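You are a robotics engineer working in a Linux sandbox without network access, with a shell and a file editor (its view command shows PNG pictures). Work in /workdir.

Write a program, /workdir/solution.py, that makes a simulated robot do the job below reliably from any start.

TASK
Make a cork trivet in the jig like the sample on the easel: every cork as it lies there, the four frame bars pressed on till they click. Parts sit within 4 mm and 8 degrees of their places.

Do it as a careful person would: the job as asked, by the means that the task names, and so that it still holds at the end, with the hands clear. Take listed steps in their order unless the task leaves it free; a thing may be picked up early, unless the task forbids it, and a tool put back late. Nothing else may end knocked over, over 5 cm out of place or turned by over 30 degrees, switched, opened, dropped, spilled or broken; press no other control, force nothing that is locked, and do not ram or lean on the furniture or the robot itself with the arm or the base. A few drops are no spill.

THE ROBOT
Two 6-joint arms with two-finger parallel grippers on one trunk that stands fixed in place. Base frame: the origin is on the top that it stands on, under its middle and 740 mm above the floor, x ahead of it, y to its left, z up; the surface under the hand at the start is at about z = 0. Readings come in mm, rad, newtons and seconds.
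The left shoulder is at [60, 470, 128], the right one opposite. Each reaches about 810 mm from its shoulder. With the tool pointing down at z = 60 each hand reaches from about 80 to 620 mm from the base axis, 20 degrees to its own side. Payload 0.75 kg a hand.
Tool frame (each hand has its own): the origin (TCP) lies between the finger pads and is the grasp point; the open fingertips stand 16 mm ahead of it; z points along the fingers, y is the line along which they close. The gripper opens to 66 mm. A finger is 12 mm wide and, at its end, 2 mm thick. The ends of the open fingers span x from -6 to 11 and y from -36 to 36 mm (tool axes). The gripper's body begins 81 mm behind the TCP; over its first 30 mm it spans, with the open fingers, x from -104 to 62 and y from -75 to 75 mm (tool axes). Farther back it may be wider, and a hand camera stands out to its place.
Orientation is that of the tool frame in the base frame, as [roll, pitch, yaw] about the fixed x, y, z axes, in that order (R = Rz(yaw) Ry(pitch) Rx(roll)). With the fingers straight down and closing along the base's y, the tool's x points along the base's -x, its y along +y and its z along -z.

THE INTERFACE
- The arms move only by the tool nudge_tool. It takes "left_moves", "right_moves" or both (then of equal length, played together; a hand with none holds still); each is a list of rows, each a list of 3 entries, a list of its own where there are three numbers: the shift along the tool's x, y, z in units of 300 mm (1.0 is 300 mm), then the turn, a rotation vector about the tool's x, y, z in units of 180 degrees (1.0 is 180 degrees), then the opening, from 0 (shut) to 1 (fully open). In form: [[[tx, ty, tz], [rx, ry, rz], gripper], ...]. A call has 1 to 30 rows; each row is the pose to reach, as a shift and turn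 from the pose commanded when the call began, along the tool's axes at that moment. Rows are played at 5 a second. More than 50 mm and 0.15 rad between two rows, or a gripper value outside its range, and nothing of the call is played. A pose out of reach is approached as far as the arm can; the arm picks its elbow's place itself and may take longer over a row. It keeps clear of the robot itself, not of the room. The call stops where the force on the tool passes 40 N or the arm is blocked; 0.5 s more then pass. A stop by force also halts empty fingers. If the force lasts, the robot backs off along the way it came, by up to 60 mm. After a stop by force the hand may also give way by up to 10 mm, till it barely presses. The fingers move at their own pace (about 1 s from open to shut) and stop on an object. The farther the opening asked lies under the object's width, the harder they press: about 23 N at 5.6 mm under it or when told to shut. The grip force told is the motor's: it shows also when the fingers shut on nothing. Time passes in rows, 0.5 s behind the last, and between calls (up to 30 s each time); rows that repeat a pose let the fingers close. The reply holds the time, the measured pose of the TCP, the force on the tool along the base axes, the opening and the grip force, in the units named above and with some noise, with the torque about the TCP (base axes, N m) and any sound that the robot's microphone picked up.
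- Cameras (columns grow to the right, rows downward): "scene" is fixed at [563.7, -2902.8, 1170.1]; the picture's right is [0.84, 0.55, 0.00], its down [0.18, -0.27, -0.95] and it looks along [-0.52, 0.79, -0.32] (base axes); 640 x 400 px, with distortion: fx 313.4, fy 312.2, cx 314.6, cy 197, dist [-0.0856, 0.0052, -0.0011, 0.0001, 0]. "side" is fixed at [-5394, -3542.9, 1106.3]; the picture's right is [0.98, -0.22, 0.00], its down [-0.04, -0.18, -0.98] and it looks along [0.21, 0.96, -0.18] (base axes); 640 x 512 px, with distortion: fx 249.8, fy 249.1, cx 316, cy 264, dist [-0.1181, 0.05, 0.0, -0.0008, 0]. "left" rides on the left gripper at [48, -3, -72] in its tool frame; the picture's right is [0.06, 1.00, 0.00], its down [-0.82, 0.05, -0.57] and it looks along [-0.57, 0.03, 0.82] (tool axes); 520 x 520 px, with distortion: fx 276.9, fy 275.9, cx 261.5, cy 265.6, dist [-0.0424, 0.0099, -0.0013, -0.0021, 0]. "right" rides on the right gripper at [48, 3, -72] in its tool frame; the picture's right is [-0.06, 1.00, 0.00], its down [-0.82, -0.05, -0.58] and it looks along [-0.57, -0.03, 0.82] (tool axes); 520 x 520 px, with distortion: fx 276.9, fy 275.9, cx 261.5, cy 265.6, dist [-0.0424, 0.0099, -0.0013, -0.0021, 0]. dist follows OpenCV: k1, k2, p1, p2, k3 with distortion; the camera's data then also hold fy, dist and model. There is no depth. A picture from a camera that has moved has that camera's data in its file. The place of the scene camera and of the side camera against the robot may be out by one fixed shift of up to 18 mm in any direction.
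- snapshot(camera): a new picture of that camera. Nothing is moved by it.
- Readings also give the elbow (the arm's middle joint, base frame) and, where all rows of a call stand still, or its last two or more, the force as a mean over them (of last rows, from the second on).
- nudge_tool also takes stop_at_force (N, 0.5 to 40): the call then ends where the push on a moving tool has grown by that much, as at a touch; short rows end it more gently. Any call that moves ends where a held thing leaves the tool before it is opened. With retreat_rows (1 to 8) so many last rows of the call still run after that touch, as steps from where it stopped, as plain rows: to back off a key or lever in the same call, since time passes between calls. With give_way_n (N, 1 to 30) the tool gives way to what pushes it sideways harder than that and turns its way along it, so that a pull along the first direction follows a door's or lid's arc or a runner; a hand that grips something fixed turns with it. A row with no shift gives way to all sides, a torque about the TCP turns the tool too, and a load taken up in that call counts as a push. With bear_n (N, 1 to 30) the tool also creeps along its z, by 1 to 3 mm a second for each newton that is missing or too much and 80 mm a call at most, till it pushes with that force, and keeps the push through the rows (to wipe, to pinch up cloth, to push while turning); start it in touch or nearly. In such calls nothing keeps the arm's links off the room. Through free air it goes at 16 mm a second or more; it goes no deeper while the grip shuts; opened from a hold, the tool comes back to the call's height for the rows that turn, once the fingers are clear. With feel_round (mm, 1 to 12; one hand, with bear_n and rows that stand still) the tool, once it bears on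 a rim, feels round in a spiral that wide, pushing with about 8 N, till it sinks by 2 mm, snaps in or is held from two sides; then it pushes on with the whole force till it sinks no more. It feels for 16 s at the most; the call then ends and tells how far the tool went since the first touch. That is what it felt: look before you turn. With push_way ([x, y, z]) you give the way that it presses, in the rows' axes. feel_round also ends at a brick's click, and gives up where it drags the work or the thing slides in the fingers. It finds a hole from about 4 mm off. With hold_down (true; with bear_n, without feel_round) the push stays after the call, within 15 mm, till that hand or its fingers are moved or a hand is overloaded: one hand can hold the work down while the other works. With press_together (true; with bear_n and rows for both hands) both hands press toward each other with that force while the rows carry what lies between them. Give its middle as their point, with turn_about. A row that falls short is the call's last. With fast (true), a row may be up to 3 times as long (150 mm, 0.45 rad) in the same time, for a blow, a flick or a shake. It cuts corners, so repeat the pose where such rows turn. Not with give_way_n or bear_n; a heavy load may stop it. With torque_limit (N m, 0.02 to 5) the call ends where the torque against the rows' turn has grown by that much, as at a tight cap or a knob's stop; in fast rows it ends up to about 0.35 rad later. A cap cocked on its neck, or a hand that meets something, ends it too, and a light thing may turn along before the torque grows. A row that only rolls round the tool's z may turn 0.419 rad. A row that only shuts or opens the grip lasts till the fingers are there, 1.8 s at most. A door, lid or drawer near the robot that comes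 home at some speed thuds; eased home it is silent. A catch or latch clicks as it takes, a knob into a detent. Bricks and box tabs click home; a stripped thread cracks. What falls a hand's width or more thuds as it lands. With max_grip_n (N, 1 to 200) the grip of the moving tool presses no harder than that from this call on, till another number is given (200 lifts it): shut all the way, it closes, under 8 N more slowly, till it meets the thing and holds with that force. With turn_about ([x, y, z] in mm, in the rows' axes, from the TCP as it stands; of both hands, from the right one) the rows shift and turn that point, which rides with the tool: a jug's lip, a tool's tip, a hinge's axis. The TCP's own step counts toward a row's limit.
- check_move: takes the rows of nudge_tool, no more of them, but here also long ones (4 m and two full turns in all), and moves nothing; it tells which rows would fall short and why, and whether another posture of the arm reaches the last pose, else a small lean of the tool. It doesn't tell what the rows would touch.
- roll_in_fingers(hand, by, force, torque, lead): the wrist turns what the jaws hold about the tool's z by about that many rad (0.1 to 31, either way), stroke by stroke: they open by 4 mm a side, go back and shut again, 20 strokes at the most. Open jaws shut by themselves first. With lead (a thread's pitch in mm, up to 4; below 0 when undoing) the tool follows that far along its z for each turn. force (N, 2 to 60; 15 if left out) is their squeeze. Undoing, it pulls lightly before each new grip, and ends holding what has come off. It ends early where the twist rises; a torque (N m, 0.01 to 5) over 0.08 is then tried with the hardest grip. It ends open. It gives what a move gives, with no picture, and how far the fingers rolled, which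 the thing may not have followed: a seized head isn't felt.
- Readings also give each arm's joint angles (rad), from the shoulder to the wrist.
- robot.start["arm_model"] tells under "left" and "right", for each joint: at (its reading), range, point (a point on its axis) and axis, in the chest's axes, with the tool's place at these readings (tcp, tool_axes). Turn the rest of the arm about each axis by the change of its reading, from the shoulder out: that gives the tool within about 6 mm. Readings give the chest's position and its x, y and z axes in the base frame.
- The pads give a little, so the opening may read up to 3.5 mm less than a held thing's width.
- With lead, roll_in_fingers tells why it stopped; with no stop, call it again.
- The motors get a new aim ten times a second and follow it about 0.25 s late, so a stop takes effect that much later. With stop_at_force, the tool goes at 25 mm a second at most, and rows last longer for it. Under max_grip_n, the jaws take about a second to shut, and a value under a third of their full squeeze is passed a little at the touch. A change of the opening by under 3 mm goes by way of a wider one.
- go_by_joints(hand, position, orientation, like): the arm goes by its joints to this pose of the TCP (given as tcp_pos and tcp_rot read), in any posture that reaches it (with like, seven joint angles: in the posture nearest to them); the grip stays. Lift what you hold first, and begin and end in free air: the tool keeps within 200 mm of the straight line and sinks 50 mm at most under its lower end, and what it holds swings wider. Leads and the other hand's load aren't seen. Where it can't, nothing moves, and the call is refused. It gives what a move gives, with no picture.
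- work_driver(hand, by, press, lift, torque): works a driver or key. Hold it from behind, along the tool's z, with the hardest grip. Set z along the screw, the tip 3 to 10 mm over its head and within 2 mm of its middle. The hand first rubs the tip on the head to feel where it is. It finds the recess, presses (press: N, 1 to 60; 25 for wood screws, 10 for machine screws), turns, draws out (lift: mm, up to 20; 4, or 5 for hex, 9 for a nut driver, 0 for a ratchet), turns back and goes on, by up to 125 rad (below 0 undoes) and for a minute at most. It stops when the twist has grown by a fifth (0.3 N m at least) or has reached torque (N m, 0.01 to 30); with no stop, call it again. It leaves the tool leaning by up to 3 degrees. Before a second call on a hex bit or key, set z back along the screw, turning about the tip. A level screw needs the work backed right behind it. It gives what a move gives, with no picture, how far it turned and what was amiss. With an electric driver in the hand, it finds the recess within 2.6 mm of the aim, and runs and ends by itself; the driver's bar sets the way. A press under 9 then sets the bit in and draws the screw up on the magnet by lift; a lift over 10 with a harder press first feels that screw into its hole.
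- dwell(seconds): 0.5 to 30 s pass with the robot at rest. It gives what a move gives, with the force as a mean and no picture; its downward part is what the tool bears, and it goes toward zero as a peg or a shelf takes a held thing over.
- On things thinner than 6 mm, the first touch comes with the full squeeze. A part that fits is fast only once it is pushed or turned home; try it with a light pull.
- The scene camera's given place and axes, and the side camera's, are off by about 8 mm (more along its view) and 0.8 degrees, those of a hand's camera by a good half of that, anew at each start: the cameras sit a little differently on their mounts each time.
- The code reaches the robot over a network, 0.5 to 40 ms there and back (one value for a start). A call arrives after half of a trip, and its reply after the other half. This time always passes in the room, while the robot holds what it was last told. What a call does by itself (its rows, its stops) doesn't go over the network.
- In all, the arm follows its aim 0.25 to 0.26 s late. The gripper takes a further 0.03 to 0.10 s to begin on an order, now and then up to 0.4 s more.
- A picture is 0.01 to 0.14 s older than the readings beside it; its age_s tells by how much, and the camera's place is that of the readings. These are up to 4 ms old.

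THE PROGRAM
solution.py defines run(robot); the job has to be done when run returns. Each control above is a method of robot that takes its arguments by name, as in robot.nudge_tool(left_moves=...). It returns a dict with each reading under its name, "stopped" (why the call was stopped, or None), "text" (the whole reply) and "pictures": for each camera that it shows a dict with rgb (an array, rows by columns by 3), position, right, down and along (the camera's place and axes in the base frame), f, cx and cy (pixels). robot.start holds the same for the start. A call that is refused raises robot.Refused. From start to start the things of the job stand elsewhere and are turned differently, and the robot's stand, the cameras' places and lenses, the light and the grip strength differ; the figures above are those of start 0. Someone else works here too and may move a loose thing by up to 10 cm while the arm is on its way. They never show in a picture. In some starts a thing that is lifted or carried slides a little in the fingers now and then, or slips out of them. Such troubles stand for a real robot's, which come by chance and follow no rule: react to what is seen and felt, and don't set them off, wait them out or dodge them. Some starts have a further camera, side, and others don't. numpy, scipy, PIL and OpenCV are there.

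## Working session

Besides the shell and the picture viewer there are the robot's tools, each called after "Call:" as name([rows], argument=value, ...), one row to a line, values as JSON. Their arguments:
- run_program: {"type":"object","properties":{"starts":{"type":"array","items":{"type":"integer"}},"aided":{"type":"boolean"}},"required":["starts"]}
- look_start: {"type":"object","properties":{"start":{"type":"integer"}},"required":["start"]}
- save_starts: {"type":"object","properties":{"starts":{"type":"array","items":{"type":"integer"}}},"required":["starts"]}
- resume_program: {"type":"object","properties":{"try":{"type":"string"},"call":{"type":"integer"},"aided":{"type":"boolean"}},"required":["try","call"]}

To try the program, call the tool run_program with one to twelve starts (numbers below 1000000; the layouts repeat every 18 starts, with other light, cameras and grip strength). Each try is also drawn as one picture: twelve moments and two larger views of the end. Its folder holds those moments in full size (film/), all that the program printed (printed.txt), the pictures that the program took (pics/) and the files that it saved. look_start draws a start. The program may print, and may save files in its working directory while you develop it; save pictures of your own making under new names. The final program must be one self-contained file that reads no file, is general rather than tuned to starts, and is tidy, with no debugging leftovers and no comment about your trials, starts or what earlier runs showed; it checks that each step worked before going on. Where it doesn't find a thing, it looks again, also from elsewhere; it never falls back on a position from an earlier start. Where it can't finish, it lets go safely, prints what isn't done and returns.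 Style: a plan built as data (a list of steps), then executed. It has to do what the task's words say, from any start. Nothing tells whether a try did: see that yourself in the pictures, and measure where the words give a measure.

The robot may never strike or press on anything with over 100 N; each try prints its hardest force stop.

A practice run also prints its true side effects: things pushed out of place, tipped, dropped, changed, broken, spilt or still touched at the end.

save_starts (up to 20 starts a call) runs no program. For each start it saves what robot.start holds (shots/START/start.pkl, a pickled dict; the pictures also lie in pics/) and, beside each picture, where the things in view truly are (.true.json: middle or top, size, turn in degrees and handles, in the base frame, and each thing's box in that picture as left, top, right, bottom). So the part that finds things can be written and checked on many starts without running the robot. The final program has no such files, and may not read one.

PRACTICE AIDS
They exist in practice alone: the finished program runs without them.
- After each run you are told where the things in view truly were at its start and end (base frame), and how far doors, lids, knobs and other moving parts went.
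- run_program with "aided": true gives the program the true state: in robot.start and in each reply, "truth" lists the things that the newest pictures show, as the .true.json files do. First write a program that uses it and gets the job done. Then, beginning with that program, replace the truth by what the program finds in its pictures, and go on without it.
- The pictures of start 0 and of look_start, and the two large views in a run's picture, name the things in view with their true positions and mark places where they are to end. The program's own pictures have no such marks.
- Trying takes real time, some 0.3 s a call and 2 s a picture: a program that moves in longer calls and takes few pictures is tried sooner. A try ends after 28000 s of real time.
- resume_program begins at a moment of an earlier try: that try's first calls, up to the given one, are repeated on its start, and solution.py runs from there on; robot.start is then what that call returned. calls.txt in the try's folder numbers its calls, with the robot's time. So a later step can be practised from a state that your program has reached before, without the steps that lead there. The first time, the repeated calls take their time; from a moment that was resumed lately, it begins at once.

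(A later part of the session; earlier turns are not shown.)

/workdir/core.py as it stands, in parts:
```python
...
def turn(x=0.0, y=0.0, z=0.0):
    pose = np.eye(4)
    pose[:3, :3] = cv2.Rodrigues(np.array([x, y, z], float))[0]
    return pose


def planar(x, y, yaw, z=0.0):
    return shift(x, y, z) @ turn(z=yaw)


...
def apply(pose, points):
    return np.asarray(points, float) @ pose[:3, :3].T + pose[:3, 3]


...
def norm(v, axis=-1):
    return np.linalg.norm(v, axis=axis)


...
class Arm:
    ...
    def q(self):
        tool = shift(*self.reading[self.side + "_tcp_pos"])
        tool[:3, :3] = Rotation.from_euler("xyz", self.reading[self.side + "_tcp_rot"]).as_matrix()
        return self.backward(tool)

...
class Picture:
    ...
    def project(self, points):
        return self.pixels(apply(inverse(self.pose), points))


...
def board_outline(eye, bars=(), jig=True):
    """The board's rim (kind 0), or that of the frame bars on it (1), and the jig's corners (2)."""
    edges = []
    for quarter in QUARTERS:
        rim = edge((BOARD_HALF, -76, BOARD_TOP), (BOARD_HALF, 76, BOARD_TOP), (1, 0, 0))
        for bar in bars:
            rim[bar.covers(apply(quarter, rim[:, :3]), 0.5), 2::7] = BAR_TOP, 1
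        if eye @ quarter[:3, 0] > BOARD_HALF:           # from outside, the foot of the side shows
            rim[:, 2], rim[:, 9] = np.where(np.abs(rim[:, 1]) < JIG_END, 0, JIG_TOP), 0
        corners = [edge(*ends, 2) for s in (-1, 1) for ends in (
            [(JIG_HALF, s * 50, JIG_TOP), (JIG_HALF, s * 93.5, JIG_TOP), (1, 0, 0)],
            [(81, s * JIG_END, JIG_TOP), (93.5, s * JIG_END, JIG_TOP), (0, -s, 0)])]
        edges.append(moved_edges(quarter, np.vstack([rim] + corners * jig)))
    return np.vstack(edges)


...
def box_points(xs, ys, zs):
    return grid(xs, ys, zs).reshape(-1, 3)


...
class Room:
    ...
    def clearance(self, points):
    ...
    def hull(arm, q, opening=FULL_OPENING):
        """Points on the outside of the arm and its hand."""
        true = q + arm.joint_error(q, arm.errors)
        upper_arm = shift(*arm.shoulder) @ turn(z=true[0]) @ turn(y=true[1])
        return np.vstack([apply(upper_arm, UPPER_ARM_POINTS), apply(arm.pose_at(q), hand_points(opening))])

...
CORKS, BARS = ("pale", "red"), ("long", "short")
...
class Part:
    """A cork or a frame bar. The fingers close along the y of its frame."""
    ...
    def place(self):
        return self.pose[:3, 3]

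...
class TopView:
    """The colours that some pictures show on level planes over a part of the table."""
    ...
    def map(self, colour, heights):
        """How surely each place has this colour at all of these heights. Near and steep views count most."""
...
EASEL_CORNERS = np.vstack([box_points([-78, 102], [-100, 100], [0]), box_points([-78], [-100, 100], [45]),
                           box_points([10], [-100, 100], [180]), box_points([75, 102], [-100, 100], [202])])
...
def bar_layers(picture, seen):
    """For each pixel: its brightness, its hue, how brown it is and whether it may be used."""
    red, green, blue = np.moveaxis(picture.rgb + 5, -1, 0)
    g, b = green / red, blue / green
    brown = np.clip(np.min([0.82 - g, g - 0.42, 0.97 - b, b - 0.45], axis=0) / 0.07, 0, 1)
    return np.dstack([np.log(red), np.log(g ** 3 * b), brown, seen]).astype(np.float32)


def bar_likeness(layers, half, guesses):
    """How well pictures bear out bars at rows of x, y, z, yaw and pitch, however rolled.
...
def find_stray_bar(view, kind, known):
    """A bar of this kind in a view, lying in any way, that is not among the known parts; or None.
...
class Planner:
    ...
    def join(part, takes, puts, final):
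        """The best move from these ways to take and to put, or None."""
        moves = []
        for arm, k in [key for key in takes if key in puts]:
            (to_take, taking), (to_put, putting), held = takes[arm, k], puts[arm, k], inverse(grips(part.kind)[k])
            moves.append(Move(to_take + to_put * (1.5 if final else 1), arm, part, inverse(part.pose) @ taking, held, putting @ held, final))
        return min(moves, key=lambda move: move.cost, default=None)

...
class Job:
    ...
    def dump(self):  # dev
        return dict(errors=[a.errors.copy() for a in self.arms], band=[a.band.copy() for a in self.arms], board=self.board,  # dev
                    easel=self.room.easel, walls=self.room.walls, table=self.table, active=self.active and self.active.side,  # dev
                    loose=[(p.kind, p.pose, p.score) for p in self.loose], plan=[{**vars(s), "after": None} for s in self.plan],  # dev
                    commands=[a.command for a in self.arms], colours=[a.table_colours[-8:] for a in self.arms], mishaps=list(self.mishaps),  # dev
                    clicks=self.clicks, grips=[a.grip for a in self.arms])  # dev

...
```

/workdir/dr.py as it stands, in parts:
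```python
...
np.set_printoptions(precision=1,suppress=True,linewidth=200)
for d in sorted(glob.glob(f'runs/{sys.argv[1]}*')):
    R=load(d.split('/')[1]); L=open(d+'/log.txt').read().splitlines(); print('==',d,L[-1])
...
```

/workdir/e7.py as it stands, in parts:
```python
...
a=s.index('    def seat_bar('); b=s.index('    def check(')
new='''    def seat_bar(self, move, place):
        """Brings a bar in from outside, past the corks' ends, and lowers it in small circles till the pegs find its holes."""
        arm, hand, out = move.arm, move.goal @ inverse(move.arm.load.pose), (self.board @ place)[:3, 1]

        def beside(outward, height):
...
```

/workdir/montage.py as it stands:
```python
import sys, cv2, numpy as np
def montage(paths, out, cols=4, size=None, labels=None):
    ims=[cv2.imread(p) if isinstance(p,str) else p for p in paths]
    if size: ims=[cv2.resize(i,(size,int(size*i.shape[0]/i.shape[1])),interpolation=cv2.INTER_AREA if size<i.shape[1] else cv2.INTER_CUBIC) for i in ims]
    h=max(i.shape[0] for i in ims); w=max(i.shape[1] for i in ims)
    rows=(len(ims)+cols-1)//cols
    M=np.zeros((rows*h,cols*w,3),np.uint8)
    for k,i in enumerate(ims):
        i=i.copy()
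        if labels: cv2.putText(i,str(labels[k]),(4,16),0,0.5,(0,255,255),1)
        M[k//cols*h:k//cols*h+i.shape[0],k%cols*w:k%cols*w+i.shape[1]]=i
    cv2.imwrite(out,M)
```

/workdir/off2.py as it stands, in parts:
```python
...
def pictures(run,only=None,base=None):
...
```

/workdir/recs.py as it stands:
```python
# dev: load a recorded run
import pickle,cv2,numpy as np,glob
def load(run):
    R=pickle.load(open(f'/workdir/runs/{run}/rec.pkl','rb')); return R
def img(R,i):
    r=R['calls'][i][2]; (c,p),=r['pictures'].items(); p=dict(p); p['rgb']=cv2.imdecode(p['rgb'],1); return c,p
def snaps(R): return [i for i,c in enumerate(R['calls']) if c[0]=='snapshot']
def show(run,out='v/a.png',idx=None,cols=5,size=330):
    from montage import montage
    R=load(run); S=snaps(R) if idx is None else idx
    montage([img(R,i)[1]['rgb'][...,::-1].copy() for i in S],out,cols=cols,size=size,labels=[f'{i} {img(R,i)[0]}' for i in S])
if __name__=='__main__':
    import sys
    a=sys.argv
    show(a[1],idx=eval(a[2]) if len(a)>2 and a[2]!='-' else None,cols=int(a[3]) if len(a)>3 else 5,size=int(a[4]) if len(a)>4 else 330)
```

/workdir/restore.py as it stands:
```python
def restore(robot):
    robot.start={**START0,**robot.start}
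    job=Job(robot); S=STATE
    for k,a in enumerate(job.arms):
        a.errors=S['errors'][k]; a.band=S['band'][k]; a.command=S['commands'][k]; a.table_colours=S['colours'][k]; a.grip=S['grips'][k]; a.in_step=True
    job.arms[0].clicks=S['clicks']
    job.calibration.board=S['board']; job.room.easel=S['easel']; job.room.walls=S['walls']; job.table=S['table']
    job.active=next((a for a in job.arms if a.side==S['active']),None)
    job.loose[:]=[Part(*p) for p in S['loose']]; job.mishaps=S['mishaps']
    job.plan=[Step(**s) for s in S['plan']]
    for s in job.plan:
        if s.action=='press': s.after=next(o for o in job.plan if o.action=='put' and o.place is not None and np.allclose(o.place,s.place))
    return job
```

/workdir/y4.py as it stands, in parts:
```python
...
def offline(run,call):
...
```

View /workdir/v/a.png

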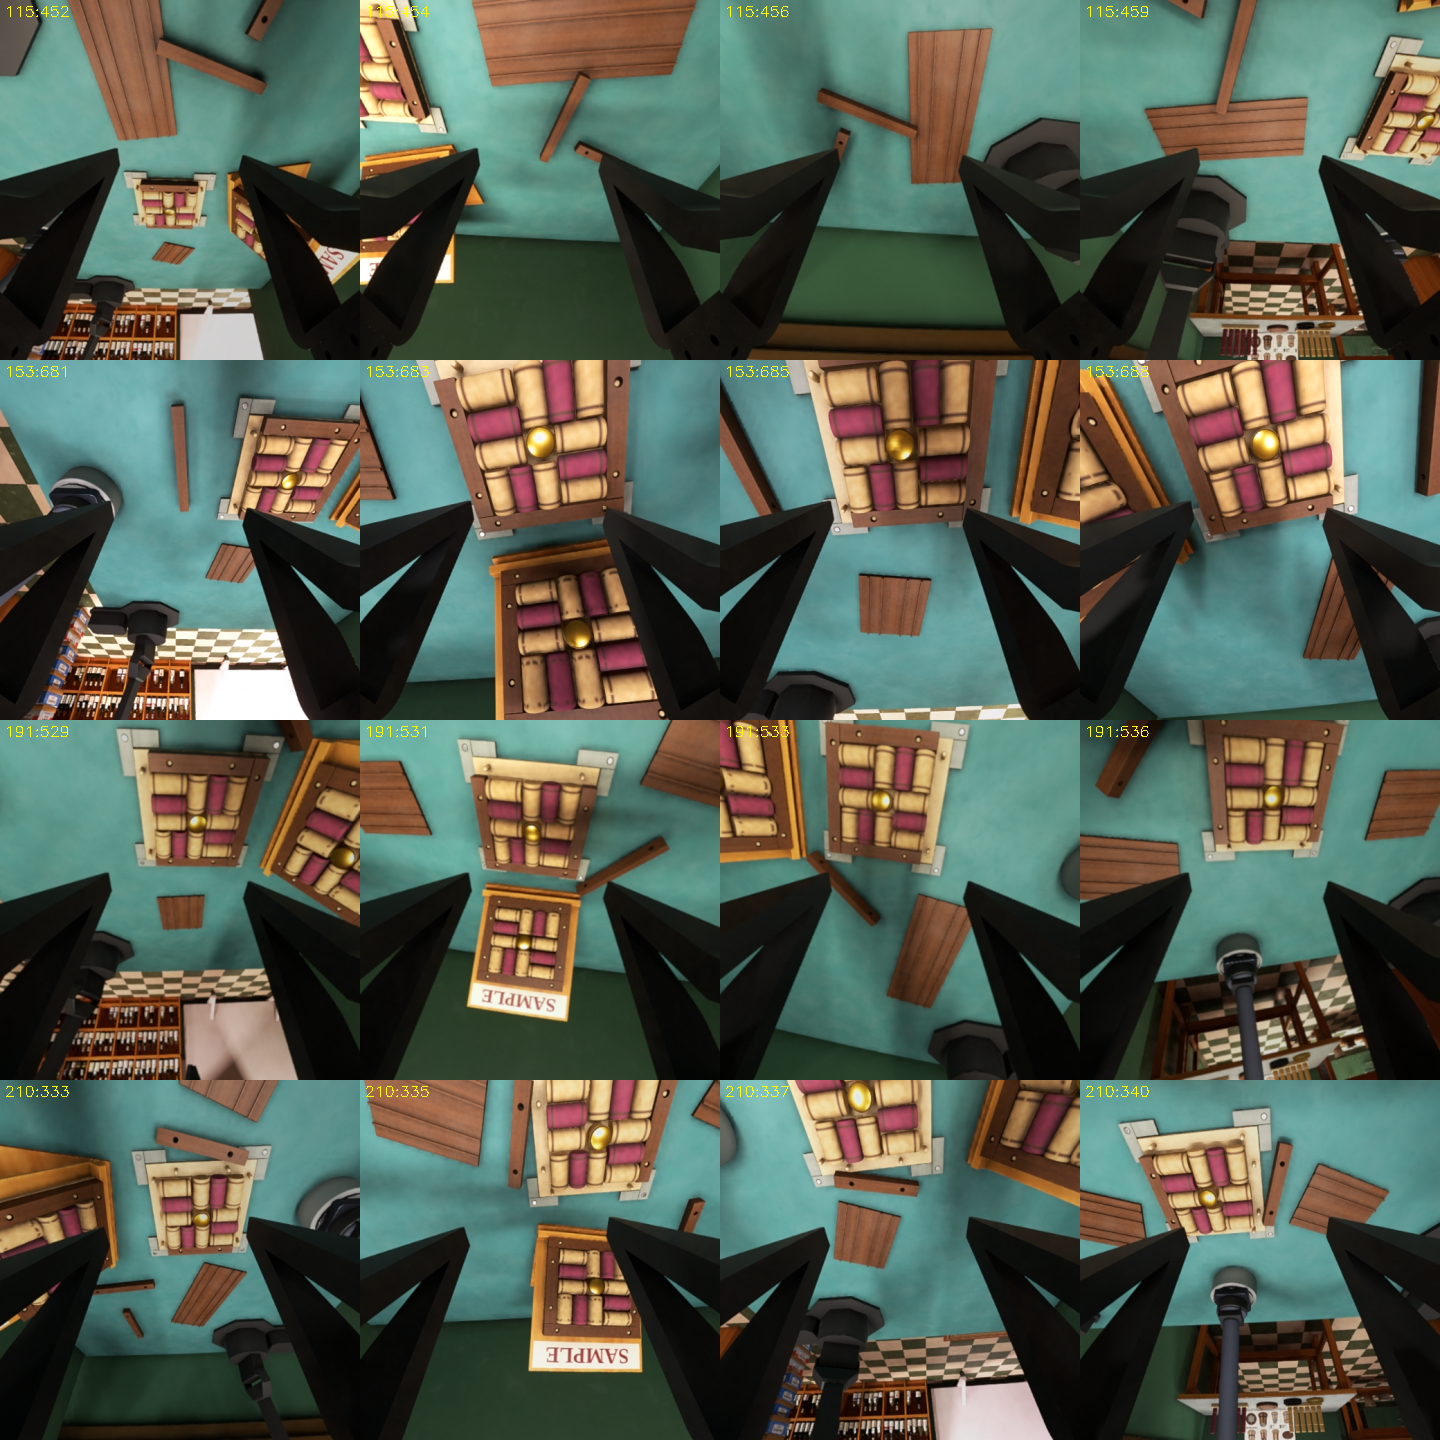

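```bash
cd /workdir; F='settle|  board|sits|measure [rpg]|noted $'; awk '/^\[330 /,0' runs/030_start210/log.txt | grep -Ev "$F" | cut -c1-150 | head -32; echo; awk '/^\[525 /,0' runs/030_start191/log.txt | grep -Ev "$F" | cut -c1-150 | head -22; cat off2.py; grep -l find_stray_bar *.py
```

```text
[330 477s] DROPPED short [ 32.08 -75.8   57.24]
[330 477s] TROUBLE dropped
[335 487s]   noted s(215,-99)55
[337 493s]   noted l(199,-97)60
[340 503s]   noted l(199,-97)56
[340 503s]   stray bar short 0.65 [ 209.42 -211.94    8.47    1.17   -0.  ]
[348 525s]   audit 14 0
[348 525s] STEP setting the right bar on its pegs short
[353 538s]   noted s(215,-99)55 g(197,131)48
[355 544s]   noted l(199,-97)59
[358 555s]   noted l(199,-97)56
[358 555s]   stray bar short 0.68 [ 209.53 -212.28    8.39    1.18   -0.  ]
[373 581s]   noted l(392,188)89 l(398,365)87
[375 590s]   noted s(317,179)54
[377 596s]   noted l(199,-95)55
[379 601s]   noted l(199,-97)58
[382 613s]   noted l(201,-97)59
[382 613s]   stray bar short 0.72 [218.34 -94.58  25.28   2.77   0.29]
[390 634s]   audit 14 0
[401 684s]   noted s(220,371)50
[404 696s]   stray bar short 0.60 [194.68 365.68  35.55   2.88   0.3 ]
[404 696s]   move left 0.57 True [220.   370.58   8.  ] 0.50
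[407 710s]   measure short 5 [0.8  0.   1.   0.   0.04 0.04] [ 4.76 -3.92  0.   -0.    0.   -0.04]
[409 715s]   noted l(396,363)94 s(312,181)49
[411 720s]   noted l(396,365)86
[413 726s]   noted s(396,383)69
[413 726s]   move left 0.44 True [396.   382.58   8.  ] 0.69
[416 733s]   measure short 5 [0.98 0.98 0.   0.   0.   1.  ] [ 3.95  1.39 -0.25 -0.    0.   -0.03]
[416 733s]   noted l(396,365)94
[418 737s]   noted l(396,363)87 l(388,183)64
[420 742s]   noted l(396,365)95 s(408,189)63
[420 742s]   move left 0.66 True [408.   188.58   8.  ] 0.63

[525 832s] DROPPED long [-20.43   7.33  59.97]
[525 832s] TROUBLE dropped
[531 846s]   noted s(367,103)63
[533 851s]   noted l(377,95)55
[536 863s]   noted s(345,123)55
[536 863s]   stray bar long 0.61 [372.58  83.39  24.72   2.23  -0.21]
[544 885s]   audit 16 0
[544 885s] STEP setting the near bar on its pegs long
[549 898s]   noted s(367,103)56
[551 903s]   noted l(377,95)55
[554 914s]   noted s(345,123)55
[554 914s]   stray bar long 0.62 [376.85  83.43  20.28   2.24  -0.16]
[556 924s]   noted s(365,106)72
[558 929s]   noted s(367,104)72
[560 934s]   noted s(365,106)73
[563 946s]   noted s(367,106)71
[563 946s]   stray bar long 0.63 [326.82  20.06  29.31   0.17   0.28]
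[577 971s]   noted s(368,104)66
[579 982s]   noted s(366,106)65
[581 988s]   noted s(370,102)75 s(250,138)49
[586 1006s]   noted s(364,108)71
[586 1006s]   stray bar long 0.68 [371.04  85.83  24.09   2.24  -0.21]
# dev: rebuild Picture objects (dict notes); each picture gets the errors noted at or after it
import core as C, numpy as np, pickle, cv2, copy
from recs import *
np.set_printoptions(precision=2,suppress=True,linewidth=200)
class Fake:
    Refused=Exception
    def snapshot(s,camera): return {'pictures':{camera:s.pic}}
def pictures(run,only=None,base=None):
    R=load(run); rb=Fake(); rb.start=dict(R['start'])
    if 'arm_model' not in rb.start: rb.start={**load(base)['start'],**rb.start}
    arms={h:C.Arm(rb,h) for h in ('left','right')}; P={}; last=rb.start
    side={i:list(c[2]['pictures'])[0] for i,c in enumerate(R['calls']) if c[0]=='snapshot'}
    notes=[n for n in R['notes'] if isinstance(n,dict) and n['call'] in side and 'errors' in n and np.ndim(n['errors'])==1]
    for i,(n,k,r) in enumerate(R['calls']):
        if n=='snapshot':
            c,p=img(R,i); rb.pic=p; arms[c].reading=last; pic=C.Picture(arms[c])
            if only is None or i in only:
                pic.arm=copy.copy(arms[c]); mine=[m for m in notes if side[m['call']]==c]
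                m=[m for m in mine if m['call']>=i] or mine[-1:]
                if m: pic.arm.errors=m[0]['errors']
                pic.truth=r.get('truth'); pic.notes={m['tag']:m for m in R['notes'] if isinstance(m,dict) and m['call']==i}; P[i]=pic
        elif isinstance(r,dict) and 'left_tcp_pos' in r: last=r
    return R,arms,P
def draw(pic,pose,edges,im=None,col=(0,255,0),scale=1):
    im=cv2.resize(np.clip(pic.rgb,0,255).astype(np.uint8)[...,::-1].copy(),None,fx=scale,fy=scale,interpolation=cv2.INTER_CUBIC) if im is None else im
    for u in pic.pixels(C.apply(pose,edges[:,:3])): cv2.circle(im,tuple(((u+.5)*scale).astype(int).tolist()),1,col,-1)
    return im
core.py
solution.py
x4.py
```

```bash
cd /workdir; cat src/p3*.py | head -120
```

```text
# ---------------------------------------------------------------------------- pictures

TABLE_COLOUR = np.array([0.635, 1.0, 0.935])


def finger_corners(opening):
    """For each finger, two corners of its tip and the edges that run up from them (tool frame)."""
    return [(*apply(TIPS, [[5, s * (0.505 * opening + 1.9), 0], [-5, s * 0.505 * opening, 0]]),
             np.array([0.2, s * 0.43, -1]), np.array([-0.36, s * 0.1, -1])) for s in (-1, 1)]


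class Picture:
    """A picture from a hand camera, with the true pose of that camera."""

    def __init__(self, arm):
        data = arm.robot.snapshot(camera=arm.side)["pictures"][arm.side]
        self.arm, self.opening = arm, arm.opening
        self.rgb = cv2.GaussianBlur(data["rgb"].astype(np.float32), (0, 0), 0.5)
        self.balance()
        self.focal = np.array([data["f"], data.get("fy", data["f"])])
        self.middle = np.array([data["cx"], data["cy"]])
        self.distortion = np.array(data.get("dist", np.zeros(5)), float)
        read = shift(*data["position"])
        axes = np.array([data["right"], data["down"], data["along"]]).T
        read[:3, :3] = Rotation.from_matrix(axes).as_matrix()
        self.q = arm.backward(read @ inverse(CAMERA_MOUNT[arm.side]))

    def balance(self):
        """Evens out the camera's colour cast and notes its exposure, both by the table's colour."""
        pixels = self.rgb[::6, ::6].reshape(-1, 3)
        red, green, blue = pixels.T
        table = pixels[(green > 1.25 * red) & (blue > 0.8 * green) & (green > 70)]
        if len(table) > 800:
            self.arm.table_colours.append(np.median(table, axis=0))
        seen = np.array(self.arm.table_colours or [150 * TABLE_COLOUR])
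        self.rgb *= TABLE_COLOUR / np.median(seen / seen[:, 1:2], axis=0)
        self.brightness = seen[-1, 1]

    @cached_property
    def colours(self):
        """Where each colour shows, and where the picture shows anything but the black robot."""
        red, green, blue = np.moveaxis(self.rgb + 1, -1, 0)
        g, b = green / red, blue / green
        paleness = g + 0.1 * np.log(green / self.brightness)
        robot = (self.rgb.max(-1) < 95) & (np.ptp(self.rgb, axis=-1) < 6 + 0.15 * green)
        masks = dict(
            table=(g > 1.2) & (b > 0.78), wall=(g > 1.1) & (b < 0.78), warm=g < 1.1,
            red=(g < 0.62) & (b > 0.92), brown=(g > 0.45) & (paleness < 0.65) & (b > 0.48) & (b < 0.9),
            pale=(paleness > 0.65) & (g < 1.12) & (b > 0.47) & (b < 0.74 + 0.004 * np.maximum(green - 215, 0)),
            gold=(g > 0.55) & (g < 1.08) & (b < 0.47),
            white=(g > 0.85) & (g < 1.1) & (b > 0.8) & (green > 110))
        colours = {name: mask & ~robot for name, mask in masks.items()}
        colours["cork"] = colours["pale"] | colours["red"]
        colours["dark"] = red < 0.78 * cv2.morphologyEx(red, cv2.MORPH_CLOSE, np.ones((17, 17)))
        robot = cv2.erode(robot.astype(np.uint8), np.ones((5, 5))) | self.fingers
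        colours["seen"] = 1 - cv2.dilate(robot, np.ones((9, 9)))
        return colours

    @cached_property
    def fingers(self):
        """A mask of the two wedges that the fingers take up."""
        mask = np.zeros(self.rgb.shape[:2], np.uint8)
        for near, far, outer, inner in finger_corners(self.opening):
            a, b, c, d = self.pixels(apply(inverse(self.arm.mount()), [near + 30 * outer, near, far, far + 30 * inner]))
            corners = [b + 900 * unit(a - b), b, c, c + 900 * unit(d - c)]
            cv2.fillConvexPoly(mask, np.array(corners, np.int32), 1)
        return mask

    @property
    def pose(self):
        return self.arm.camera_at(self.q)

    def pixels(self, points):
        """Where points of the camera's frame show; far outside if they are not before it."""
        depth = np.maximum(points[..., 2], 1e-3)
        x, y = points[..., 0] / depth, points[..., 1] / depth
        k1, k2, p1, p2, k3 = self.distortion
        r2 = np.minimum(x * x + y * y, 3.0)
        scale = 1 + r2 * (k1 + r2 * (k2 + r2 * k3))
        bent = np.stack([x * scale + 2 * p1 * x * y + p2 * (r2 + 2 * x * x),
                         y * scale + 2 * p2 * x * y + p1 * (r2 + 2 * y * y)], -1)
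        return np.where(r2[..., None] < 3.0, bent * self.focal + self.middle, -1000.0)

    def project(self, points):
        return self.pixels(apply(inverse(self.pose), points))


def sample(image, pixels, outside=0.0):
    """The image's values at an array of pixels of any shape."""
    flat = np.reshape(pixels, (-1, 2)).astype(np.float32)
    padded = np.resize(flat, (len(flat) // 1024 + 1, 1024, 2))
    values = cv2.remap(np.asarray(image, np.float32), padded, None, cv2.INTER_LINEAR, borderValue=(outside,) * 4)
    return values.reshape((-1,) + image.shape[2:])[:len(flat)].reshape(pixels.shape[:-1] + image.shape[2:])


def edge(start, end, outward, kind=0, spacing=3.0):
    """Rows of point, tangent, outward direction and kind along a straight edge."""
    start, end = np.array(start, float), np.array(end, float)
    count = max(2, int(norm(end - start) / spacing))
    points = start + (np.arange(count)[:, None] + 0.5) / count * (end - start)
    return np.c_[points, np.tile(np.r_[unit(end - start), outward, kind], (count, 1))]


def moved_edges(pose, edges):
    rotation = pose[:3, :3].T
    return np.c_[apply(pose, edges[:, :3]), edges[:, 3:6] @ rotation, edges[:, 6:9] @ rotation, edges[:, 9]]


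@dataclass
class Fit:
    """The pose of a thing in a camera's frame, and how well the picture bears it out."""
    pose: np.ndarray
    information: np.ndarray
    kinds: np.ndarray
    matched: np.ndarray
    visible: np.ndarray

    def count(self, *kinds):
        return int(self.matched[np.isin(self.kinds, kinds)].sum())
```

```bash
cd /workdir; cat x4.py; nproc; free -g | head -2; python - <<'EOF'
from recs import *
for run in ['030_start115','030_start153','030_start191','030_start210']:
    R=load(run)
    N=[n for n in R['notes'] if n['tag']=='strays' and n['kind'] in('long','short')]
    c0={'030_start115':449,'030_start153':678,'030_start191':525,'030_start210':330}[run]
    for n in [n for n in N if n['call']>c0][:2]:
        print(run,n['call'],n['kind'],n['point'].round(),[(k,p[:3,3].round().tolist()) for k,p in n['known'] if k in('long','short')])
EOF
```

```text
from off2 import *
from core import *
import core,glob,sys,time
last=[]
core.LOG=lambda *a: last.append(a)
for f in sorted(glob.glob('fallen/*.pkl'))[int(sys.argv[1])::2]:
    e=pickle.load(open(f,'rb')); t=e['truth']; known=[Part(k,q) for k,q in e['known']]; hid=apply(e['easel'],EASEL_CORNERS)
    if t:
        T=[u for u in e['pics'][-1].truth if u['name']==t['name'] and norm(np.subtract(u['centre'],t['centre']))<30]; t=T[0] if T else t
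    v=TopView(e['pics'],e['point'][:2]-150,e['point'][:2]+150,2,hid); t0=time.time(); find_stray_bar(v,e['kind'],known); dt=time.time()-t0; sc,g=last[-1][2:]
    find_stray_bar(v,e['kind'],known+[Part(e['kind'],planar(*g[:2],g[3],60))]); sc2=last[-1][2]
    s=''
    if t: d=apply(turn(z=-e['yaw']),g[:3]-t['centre']); s=f"z{t['centre'][2]:.0f} t{t['tilt']} {d.round().astype(int)} {wrap(g[3]-e['yaw'],np.pi):.2f}"
    print(f[7:-4],f'{sc:.2f}',s,f'|{sc2:.2f}',flush=True)
print('time',dt)
2
               total        used        free      shared  buff/cache   available
Mem:               3           0           3           0           0           3
030_start115 459 long [339. 350.   0.] [('short', [405.0, 380.0, 8.0]), ('short', [323.0, 166.0, 16.0]), ('short', [321.0, 28.0, 16.0])]
030_start115 477 long [339. 350.   0.] [('short', [405.0, 380.0, 8.0]), ('short', [323.0, 166.0, 16.0]), ('short', [321.0, 28.0, 16.0])]
030_start153 703 long [157.  57.   8.] [('short', [324.0, -21.0, 21.0]), ('short', [490.0, 294.0, 8.0]), ('short', [159.0, 37.0, 8.0]), ('short', [322.0, 118.0, 16.0]), ('short', [321.0, -20.0, 16.0]), ('long', [391.0, 49.0, 16.0])]
030_start153 712 long [157.  55.   8.] [('short', [324.0, -21.0, 21.0]), ('short', [490.0, 294.0, 8.0]), ('short', [159.0, 37.0, 8.0]), ('short', [322.0, 118.0, 16.0]), ('short', [321.0, -20.0, 16.0]), ('long', [391.0, 49.0, 16.0])]
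030_start191 536 long [301. -43.   0.] [('short', [367.0, 103.0, 8.0]), ('short', [321.0, 19.0, 16.0]), ('short', [322.0, -119.0, 16.0]), ('long', [391.0, -50.0, 16.0])]
030_start191 554 long [301. -43.   0.] [('short', [367.0, 103.0, 8.0]), ('short', [321.0, 19.0, 16.0]), ('short', [322.0, -119.0, 16.0]), ('long', [391.0, -50.0, 16.0])]
030_start210 340 short [247. -75.   0.] [('long', [392.0, 188.0, 8.0]), ('long', [401.0, 365.0, 8.0]), ('long', [199.0, -97.0, 8.0]), ('short', [214.0, 70.0, 16.0])]
030_start210 358 short [247. -75.   0.] [('long', [392.0, 188.0, 8.0]), ('long', [401.0, 365.0, 8.0]), ('long', [199.0, -97.0, 8.0]), ('short', [214.0, 70.0, 16.0])]
```

```bash
cd /workdir; python - <<'EOF'
from y4 import *
R=load('030_start153'); job=offline('030_start153',775); print(job.room.walls, job.table)
arm=job.arms[0]
for i in (772,773,775,776):
    c=R['calls'][i]
    if c[0]=='snapshot': continue
    r=c[2]; arm.reading=r; print(i,c[0],len(c[1].get('left_moves',[])),r['left_tcp_pos'],r['left_elbow'],arm.q,job.room.clearance(job.room.hull(arm,arm.q)), job.room.hull(arm,arm.q)[:6].round().tolist())
print(R['calls'][775][2]['text'][:600])
print(arm.shoulder)
EOF
grep -c "blocked" runs/0[2-3]*/log.txt | grep -v ":0"; ls runs/030_start153/film | head -20
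```

```text
[(array([1, 0]), np.float64(764.892406658997)), (array([0, 1]), np.float64(676.247999498475))] ((-70, np.float64(-551.752000501525)), (np.float64(764.892406658997), np.float64(676.247999498475)))
772 nudge_tool 23 [91.0, 305.6, 236.7] [20.3, 578.9, 411.8] [-1.23 -0.59  2.09 -0.14  1.73  1.55] 31.0015792058565 [[-12.0, 636.0, 380.0], [14.0, 645.0, 380.0], [-21.0, 577.0, 403.0], [58.0, 604.0, 403.0], [-13.0, 553.0, 420.0], [66.0, 581.0, 420.0]]
773 nudge_tool 4 [96.5, 308.2, 237.2] [10.0, 583.8, 408.0] [-1.15 -0.61  2.1  -0.16  1.72  1.98] 31.618678926878715 [[-25.0, 634.0, 378.0], [1.0, 645.0, 378.0], [-30.0, 574.0, 402.0], [47.0, 607.0, 402.0], [-20.0, 551.0, 418.0], [57.0, 584.0, 418.0]]
775 nudge_tool 22 [72.0, 388.5, 265.1] [-152.6, 583.4, 319.0] [-0.48 -1.1   2.21 -0.36  1.91  1.01] 52.941502834585094 [[-192.0, 591.0, 262.0], [-179.0, 616.0, 262.0], [-175.0, 549.0, 308.0], [-135.0, 623.0, 308.0], [-162.0, 543.0, 334.0], [-122.0, 617.0, 334.0]]
776 go_by_joints 0 [71.6, 388.6, 266.0] [-152.4, 581.8, 318.6] [-0.49 -1.1   2.2  -0.36  1.91  1.01] 51.982614295245185 [[-191.0, 592.0, 263.0], [-178.0, 617.0, 263.0], [-174.0, 551.0, 309.0], [-133.0, 624.0, 309.0], [-161.0, 544.0, 335.0], [-121.0, 617.0, 335.0]]
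clock: 1596.9
left_tcp_pos: [72.0, 388.5, 265.1]
left_tcp_rot: [-3.096, 0.354, 1.513]
left_ft_force: [-4.1, 0.2, -10.9]
left_ft_torque: [-0.1, -0.28, 0.16]
left_opening: 65.9
left_finger_force: 0.0
left_joint angles: [0.482, -1.098, 0.0, 2.204, 0.361, 1.908, -1.014]
left_elbow: [-152.6, 583.4, 319.0]
right_tcp_pos: [323.6, -399.5, 299.9]
right_tcp_rot: [3.108, -0.004, 3.089]
right_ft_force: [0.2, -0.3, -0.4]
right_ft_torque: [-0.01, -0.01, -0.02]
right_opening: 66.1
right_finger_force: 0.1
right_joint angles: [0.237, -0.265, 0.0, 1.613, 0.033, 1.787, 0.297]
right_elbow: [38.6, -475.8, 434.0]
l
[ 60.1 470.  128. ]
runs/030_start153/log.txt:1
00_0s.png
01_51s.png
02_115s.png
03_179s.png
04_279s.png
05_428s.png
06_666s.png
07_832s.png
08_1032s.png
09_1272s.png
10_1580s.png
11_1914s.png
```

View /workdir/runs/030_start153/film.png

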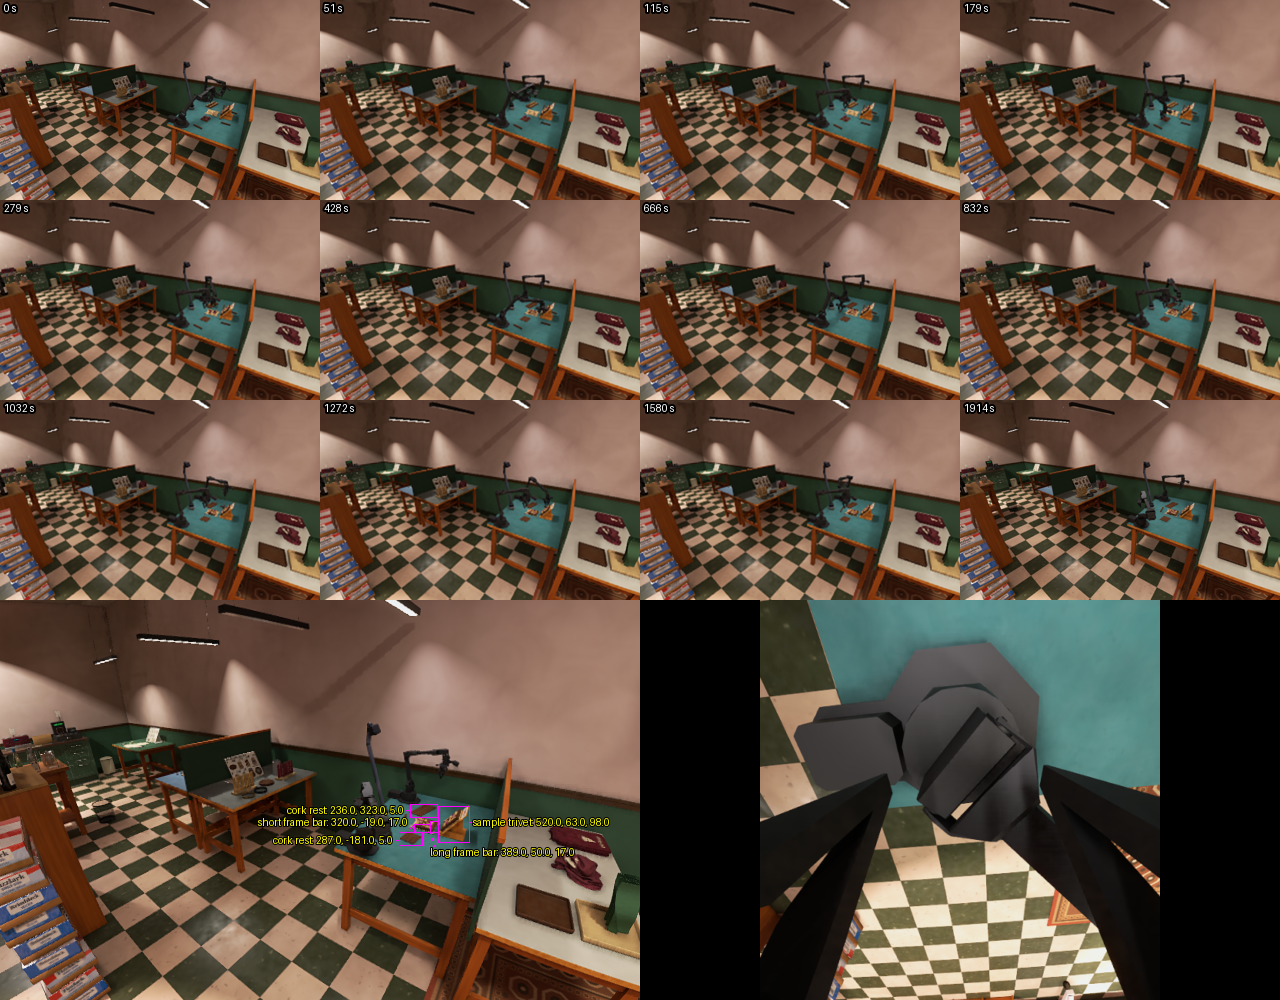

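```bash
cd /workdir; python - <<'EOF'
from y4 import *
import glob
for d in sorted(glob.glob('runs/02[478]_*')+glob.glob('runs/030*')):
    run=d.split('/')[1]
    try: job=offline(run,10000)
    except Exception as e: print(run,'x'); continue
    R=load(run); best=[]
    for i,c in enumerate(R['calls']):
        if c[0]!='nudge_tool' or not isinstance(c[2],dict): continue
        arm=job.arms['right_moves' in c[1]]; arm.reading=c[2]; H=job.room.hull(arm,arm.q)
        w=min([dist-(H[:6,:2]@way).max() for way,dist in job.room.walls]); wh=min([dist-(H[6:,:2]@way).max() for way,dist in job.room.walls])
        best.append((H[:6,0].min(),H[6:,0].min(),w,wh,arm.q[1]))
    print(run,np.min(best,0).round(1),[round(float(dd)) for _,dd in job.room.walls])
EOF
```

```text
024_start0 [-158.6 -175.    28.9   40.9   -1.2] [763, 567]
024_start14 [-29.1 106.5 101.5  58.1  -0.3] [754, 626]
024_start17 [-60.5  36.4  75.7  77.5  -0.4] [709, 623]
024_start2 [-64.2  61.3 126.4  85.3  -0.4] [709, 683]
024_start5 [-42.9  41.6 151.9 108.4  -0.3] [764, 684]
024_start6 [-27.5  76.5 156.1 115.6  -0.3] [759, 683]
027_start0 [-27.2  75.6  31.4  23.3  -0.3] [761, 568]
027_start13 [-57.2  53.9 148.9  65.6  -0.4] [764, 681]
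027_start15 [-52.2  73.6 159.4  51.5  -0.4] [756, 677]
027_start16 [-235.7  -76.6   46.4   29.6   -1.2] [762, 732]
027_start17 [-60.7  95.5  88.1  78.   -0.4] [710, 623]
027_start7 [-55.8  77.  192.9  70.4  -0.4] [759, 731]
028_start16 [-42.1   3.2 209.5 115.2  -0.3] [762, 734]
028_start20 [-60.3  61.9 121.   86.7  -0.4] [709, 676]
028_start39 [-69.9  20.9 156.8 157.5  -0.4] [763, 727]
028_start58 [-42.8  42.1  72.5 141.9  -0.5] [761, 683]
028_start77 [-46.   41.9 160.6 109.4  -0.3] [765, 691]
028_start96 [-28.9  75.  155.2 120.4  -0.3] [753, 683]
030_start115 [ -94.  -196.7  182.7   49.3   -1. ] [761, 731]
030_start134 [-28.4  11.4  52.3  41.   -0.4] [708, 629]
030_start153 [-192.5 -174.1   31.     7.    -1.2] [765, 676]
030_start172 [-33.6  11.4  35.7  93.8  -0.3] [757, 578]
030_start191 [-166.1 -174.4   28.3   39.6   -1.1] [760, 570]
030_start210 [-190.9 -217.2   29.2   45.7   -1.2] [653, 627]
```

```bash
cd /workdir; ls fallen | wc -l; cat > z1.py <<'EOF'
# dataset of stray-bar searches from runs
from off2 import *
from core import *
import glob,sys,os
os.makedirs('strays',exist_ok=True)
for d in sorted(glob.glob(f'runs/{sys.argv[1]}*')):
    run=d.split('/')[1]; R=load(run)
    N=[n for n in R['notes'] if n['tag']=='strays' and n['kind'] in BARS]
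    keep=[]; cnt={}
    for n in N:
        key=(n['kind'],tuple((n['point']//30).tolist()))
        cnt[key]=cnt.get(key,0)+1
        if len(n['q']) and cnt[key]<2: keep.append(n)
    S=snaps(R); want={n['call']:[i for i in S if i<=n['call']][-len(n['q']):] for n in keep}
    R,arms,P=pictures(run,set(sum(want.values(),[])))
    for n in keep:
        st=[m for m in R['notes'] if m['tag']=='state' and m['call']<=n['call']][-1]
        pics=[P[i] for i in want[n['call']]]
        T={}
        for p in pics:
            p.arm.errors=n['errors'][p.arm.side=='right']; p.arm.robot=None; p.arm.reading=None; p.notes=None; p.rgb=p.rgb.astype(np.float16)
            for t in p.truth or []:
                if t['name']==n['kind']+' frame bar': T[tuple(t['centre'])]=t
        T=[t for t in T.values() if norm(np.subtract(t['centre'],n['point'])[:2])<230 and not any(k==n['kind'] and norm(q[:3,3]-t['centre'])<12 for k,q in n['known'])]
        pickle.dump(dict(pics=pics,kind=n['kind'],point=n['point'],known=n['known'],easel=st['easel'],truth=T[0] if T else None,board=st['board']),open(f'strays/{run}_{n["call"]}.pkl','wb'))
        print(run,n['call'],n['kind'],len(pics),T and (T[0]['centre'],T[0]['yaw'],T[0]['tilt']))
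EOF
python z1.py 030 | awk '{printf "%s | ", $0} END{print ""}' | cut -c1-3000; du -sh strays
```

```text
39
030_start115 339 short 4 [] | 030_start115 459 long 4 ([449.0, 497.0, 8.0], -111.0, 0) | 030_start115 486 long 4 ([378.0, 389.0, 12.0], 163.0, 89) | 030_start115 514 long 4 ([393.0, 101.0, 27.0], 91.0, 30) | 030_start115 613 long 4 [] | 030_start115 631 long 4 [] | 030_start134 389 short 4 ([270.0, -92.0, 15.0], 90.0, 90) | 030_start153 353 short 4 ([289.0, 88.0, 39.0], -103.0, 0) | 030_start153 472 short 4 ([319.0, 167.0, 9.0], 77.0, 90) | 030_start153 491 short 4 ([327.0, 168.0, 9.0], -179.0, 90) | 030_start153 542 short 4 ([321.0, -20.0, 17.0], 90.0, 0) | 030_start153 578 long 4 ([429.0, 329.0, 8.0], -85.0, 0) | 030_start153 589 long 4 ([429.0, 329.0, 8.0], -85.0, 0) | 030_start153 608 long 4 ([428.0, 330.0, 8.0], -85.0, 0) | 030_start153 631 long 4 ([466.0, 302.0, 21.0], 159.0, 94) | 030_start153 669 long 4 ([489.0, 324.0, 9.0], 138.0, 90) | 030_start153 703 long 4 ([155.0, 57.0, 9.0], 95.0, 90) | 030_start153 734 long 4 ([155.0, 57.0, 9.0], 95.0, 90) | 030_start153 749 long 3 [] | 030_start153 759 long 4 [] | 030_start153 767 long 4 [] | 030_start153 778 long 4 [] | 030_start153 787 long 4 [] | 030_start153 796 long 4 [] | 030_start153 805 long 4 ([155.0, 57.0, 9.0], 95.0, 90) | 030_start153 814 long 4 ([155.0, 57.0, 9.0], 95.0, 90) | 030_start153 821 long 3 [] | 030_start153 830 long 4 [] | 030_start153 839 long 4 [] | 030_start153 848 long 4 [] | 030_start172 460 long 4 ([247.0, -51.0, 28.0], -88.0, 20) | 030_start191 405 short 4 ([320.0, -133.0, 16.0], -90.0, 100) | 030_start191 536 long 4 ([378.0, 91.0, 12.0], -43.0, 115) | 030_start191 563 long 4 ([378.0, 91.0, 12.0], -43.0, 115) | 030_start191 602 long 2 [] | 030_start191 611 long 4 [] | 030_start191 619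 long 4 [] | 030_start191 630 long 4 [] | 030_start191 639 long 4 ([378.0, 91.0, 12.0], -43.0, 115) | 030_start191 648 long 4 [] | 030_start191 658 long 4 [] | 030_start191 667 long 4 ([378.0, 91.0, 12.0], -43.0, 115) | 030_start191 677 long 4 [] | 030_start191 687 long 4 [] | 030_start191 696 long 4 [] | 030_start191 705 long 4 [] | 030_start191 714 long 4 [] | 030_start191 724 long 4 [] | 030_start210 340 short 4 [] | 030_start210 382 short 4 [] | 030_start210 404 short 4 [] | 030_start210 434 short 4 [] | 030_start210 483 short 4 [] | 030_start210 491 short 4 [] | 030_start210 502 short 4 [] | 030_start210 511 short 4 [] | 030_start210 520 short 4 [] | 030_start210 529 short 4 [] | 
355M	strays
```

```bash
cd /workdir; cat > z2.py <<'EOF'
from off2 import *
from core import *
import core,glob,sys,time
from multiprocessing import Pool
last=[]
core.LOG=lambda *a: last.append(a)
def one(f):
    e=pickle.load(open(f,'rb')); t=e['truth']; known=[Part(k,q) for k,q in e['known']]; hid=apply(e['easel'],EASEL_CORNERS)
    for p in e['pics']: p.rgb=p.rgb.astype(np.float32)
    known=[p for p in known if p.kind==e['kind'] or abs(p.place[2]-16)<0.5]
    v=TopView(e['pics'],e['point'][:2]-160,e['point'][:2]+160,2,hid); t0=time.time(); find_stray_bar(v,e['kind'],known); dt=time.time()-t0; sc,g=last[-1][2:]
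    s=f"{t['centre']} t{t['tilt']}" if t else ''
    return f"{f.split('/')[1][4:-4]} {e['kind'][0]} {sc:.2f} {g[:3].round().astype(int)} {s}" if sc>0.66 or t else f'({sc:.2f})'
if __name__=='__main__':
    with Pool(2) as P:
        R=P.map(one,sorted(glob.glob(sys.argv[1])))
    print('\n'.join(r for r in R if r[0]!='(')); print(*[r for r in R if r[0]=='('])
EOF
OMP_NUM_THREADS=1 python z2.py 'strays/*.pkl'
```

```text
start115_339 s 0.89 [301   1  13] 
start115_459 l 0.87 [382 385  12] [449.0, 497.0, 8.0] t0
start115_486 l 0.72 [381 386  14] [378.0, 389.0, 12.0] t89
start115_514 l 0.88 [397  94  23] [393.0, 101.0, 27.0] t30
start134_389 s 0.91 [269 -88  16] [270.0, -92.0, 15.0] t90
start153_353 s 0.82 [293  87  43] [289.0, 88.0, 39.0] t0
start153_472 s 0.85 [321 166  10] [319.0, 167.0, 9.0] t90
start153_491 s 0.87 [330 167  10] [327.0, 168.0, 9.0] t90
start153_542 s 0.82 [323 -21  22] [321.0, -20.0, 17.0] t0
start153_578 l 0.69 [432 329   9] [429.0, 329.0, 8.0] t0
start153_589 l 0.86 [463 279  23] [429.0, 329.0, 8.0] t0
start153_608 l 0.70 [263 269   9] [428.0, 330.0, 8.0] t0
start153_631 l 0.89 [470 300  20] [466.0, 302.0, 21.0] t94
start153_669 l 0.92 [493 322   9] [489.0, 324.0, 9.0] t90
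start153_703 l 0.92 [157  56   9] [155.0, 57.0, 9.0] t90
start153_734 l 0.95 [155  59   9] [155.0, 57.0, 9.0] t90
start153_778 l 0.66 [193 289   9] 
start153_805 l 0.86 [157  55   9] [155.0, 57.0, 9.0] t90
start153_814 l 0.60 [261 261  15] [155.0, 57.0, 9.0] t90
start153_839 l 0.67 [322 -37  53] 
start172_460 l 0.87 [246 -51  28] [247.0, -51.0, 28.0] t20
start191_405 s 0.92 [ 321 -133   14] [320.0, -133.0, 16.0] t100
start191_536 l 0.64 [382  89   9] [378.0, 91.0, 12.0] t115
start191_563 l 0.70 [381  91   9] [378.0, 91.0, 12.0] t115
start191_630 l 0.70 [225 171  18] 
start191_639 l 0.65 [383  90   9] [378.0, 91.0, 12.0] t115
start191_667 l 0.77 [376  90  17] [378.0, 91.0, 12.0] t115
start210_340 s 0.91 [213 -96  13] 
start210_382 s 0.91 [215 -97  15] 
start210_434 s 0.82 [380 186  12] 
start210_483 s 0.72 [385 378  19] 
start210_502 s 0.71 [175 331  11] 
start210_511 s 0.80 [378 187  11] 
start210_520 s 0.83 [402 188  14] 
start210_529 s 0.85 [213 -93  13] 
(0.45) (0.50) (0.46) (0.52) (0.40) (0.65) (0.44) (0.43) (0.50) (0.45) (0.51) (0.50) (0.40) (0.47) (0.58) (0.45) (0.44) (0.58) (0.46) (0.43) (0.54) (0.60) (0.41)
```

```bash
cd /workdir; cat > z3.py <<'EOF'
from off2 import *
from core import *
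from montage import montage
ims=[]
for f,g in (('191_563',[381,91,9,np.radians(137),0]),('191_536',[381,91,9,np.radians(137),0]),('115_486',[381,386,13,np.radians(163),0.05])):
    e=pickle.load(open(f'strays/030_start{f}.pkl','rb')); hid=apply(e['easel'],EASEL_CORNERS)
    for p in e['pics']: p.rgb=p.rgb.astype(np.float32)
    v=TopView(e['pics'],e['point'][:2]-160,e['point'][:2]+160,2,hid)
    layers=[(p,bar_layers(p,s)) for p,s in zip(v.pictures,v.seen)]
    rng=np.random.default_rng(0); G=np.array(g)+rng.normal(size=(6000,5))*[4,4,3,.04,.06]
    M=bar_likeness(layers,78,G); k=(0.6*M.mean(1)+0.4*M.min(1)).argmax(); print(f,G[k],M[k])
    if f=='191_563':
      for p,l in layers:
        im=np.clip(p.rgb,0,255).astype(np.uint8)[...,::-1].copy(); im[l[...,3]==0]//=3
        pose=planar(*G[k,:2],G[k,3],G[k,2])@turn(y=-G[k,4])
        for u in p.project(apply(pose,box_points(np.linspace(-78,78,9),[0],[0]))): cv2.circle(im,tuple(u.astype(int).tolist()),2,(0,255,0),-1)
        ims+=[im,cv2.cvtColor((l[...,2]*255).astype(np.uint8),cv2.COLOR_GRAY2BGR)]
montage(ims,'v/a.png',cols=4,size=350)
EOF
python z3.py
```

```text
191_563 [379.95  91.9    6.86   2.4    0.02] [0.95 0.93 0.96 0.94 0.95 0.96 0.96 0.4  0.99]
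191_536 [380.1   90.1    9.78   2.38  -0.04] [0.4  0.9  0.88 0.91 0.85 0.93 0.94 0.4  1.  ]
115_486 [382.88 385.15  14.15   2.84   0.04] [0.82 0.8  0.77 0.75 0.74 0.68 0.66 0.87 0.65]
```

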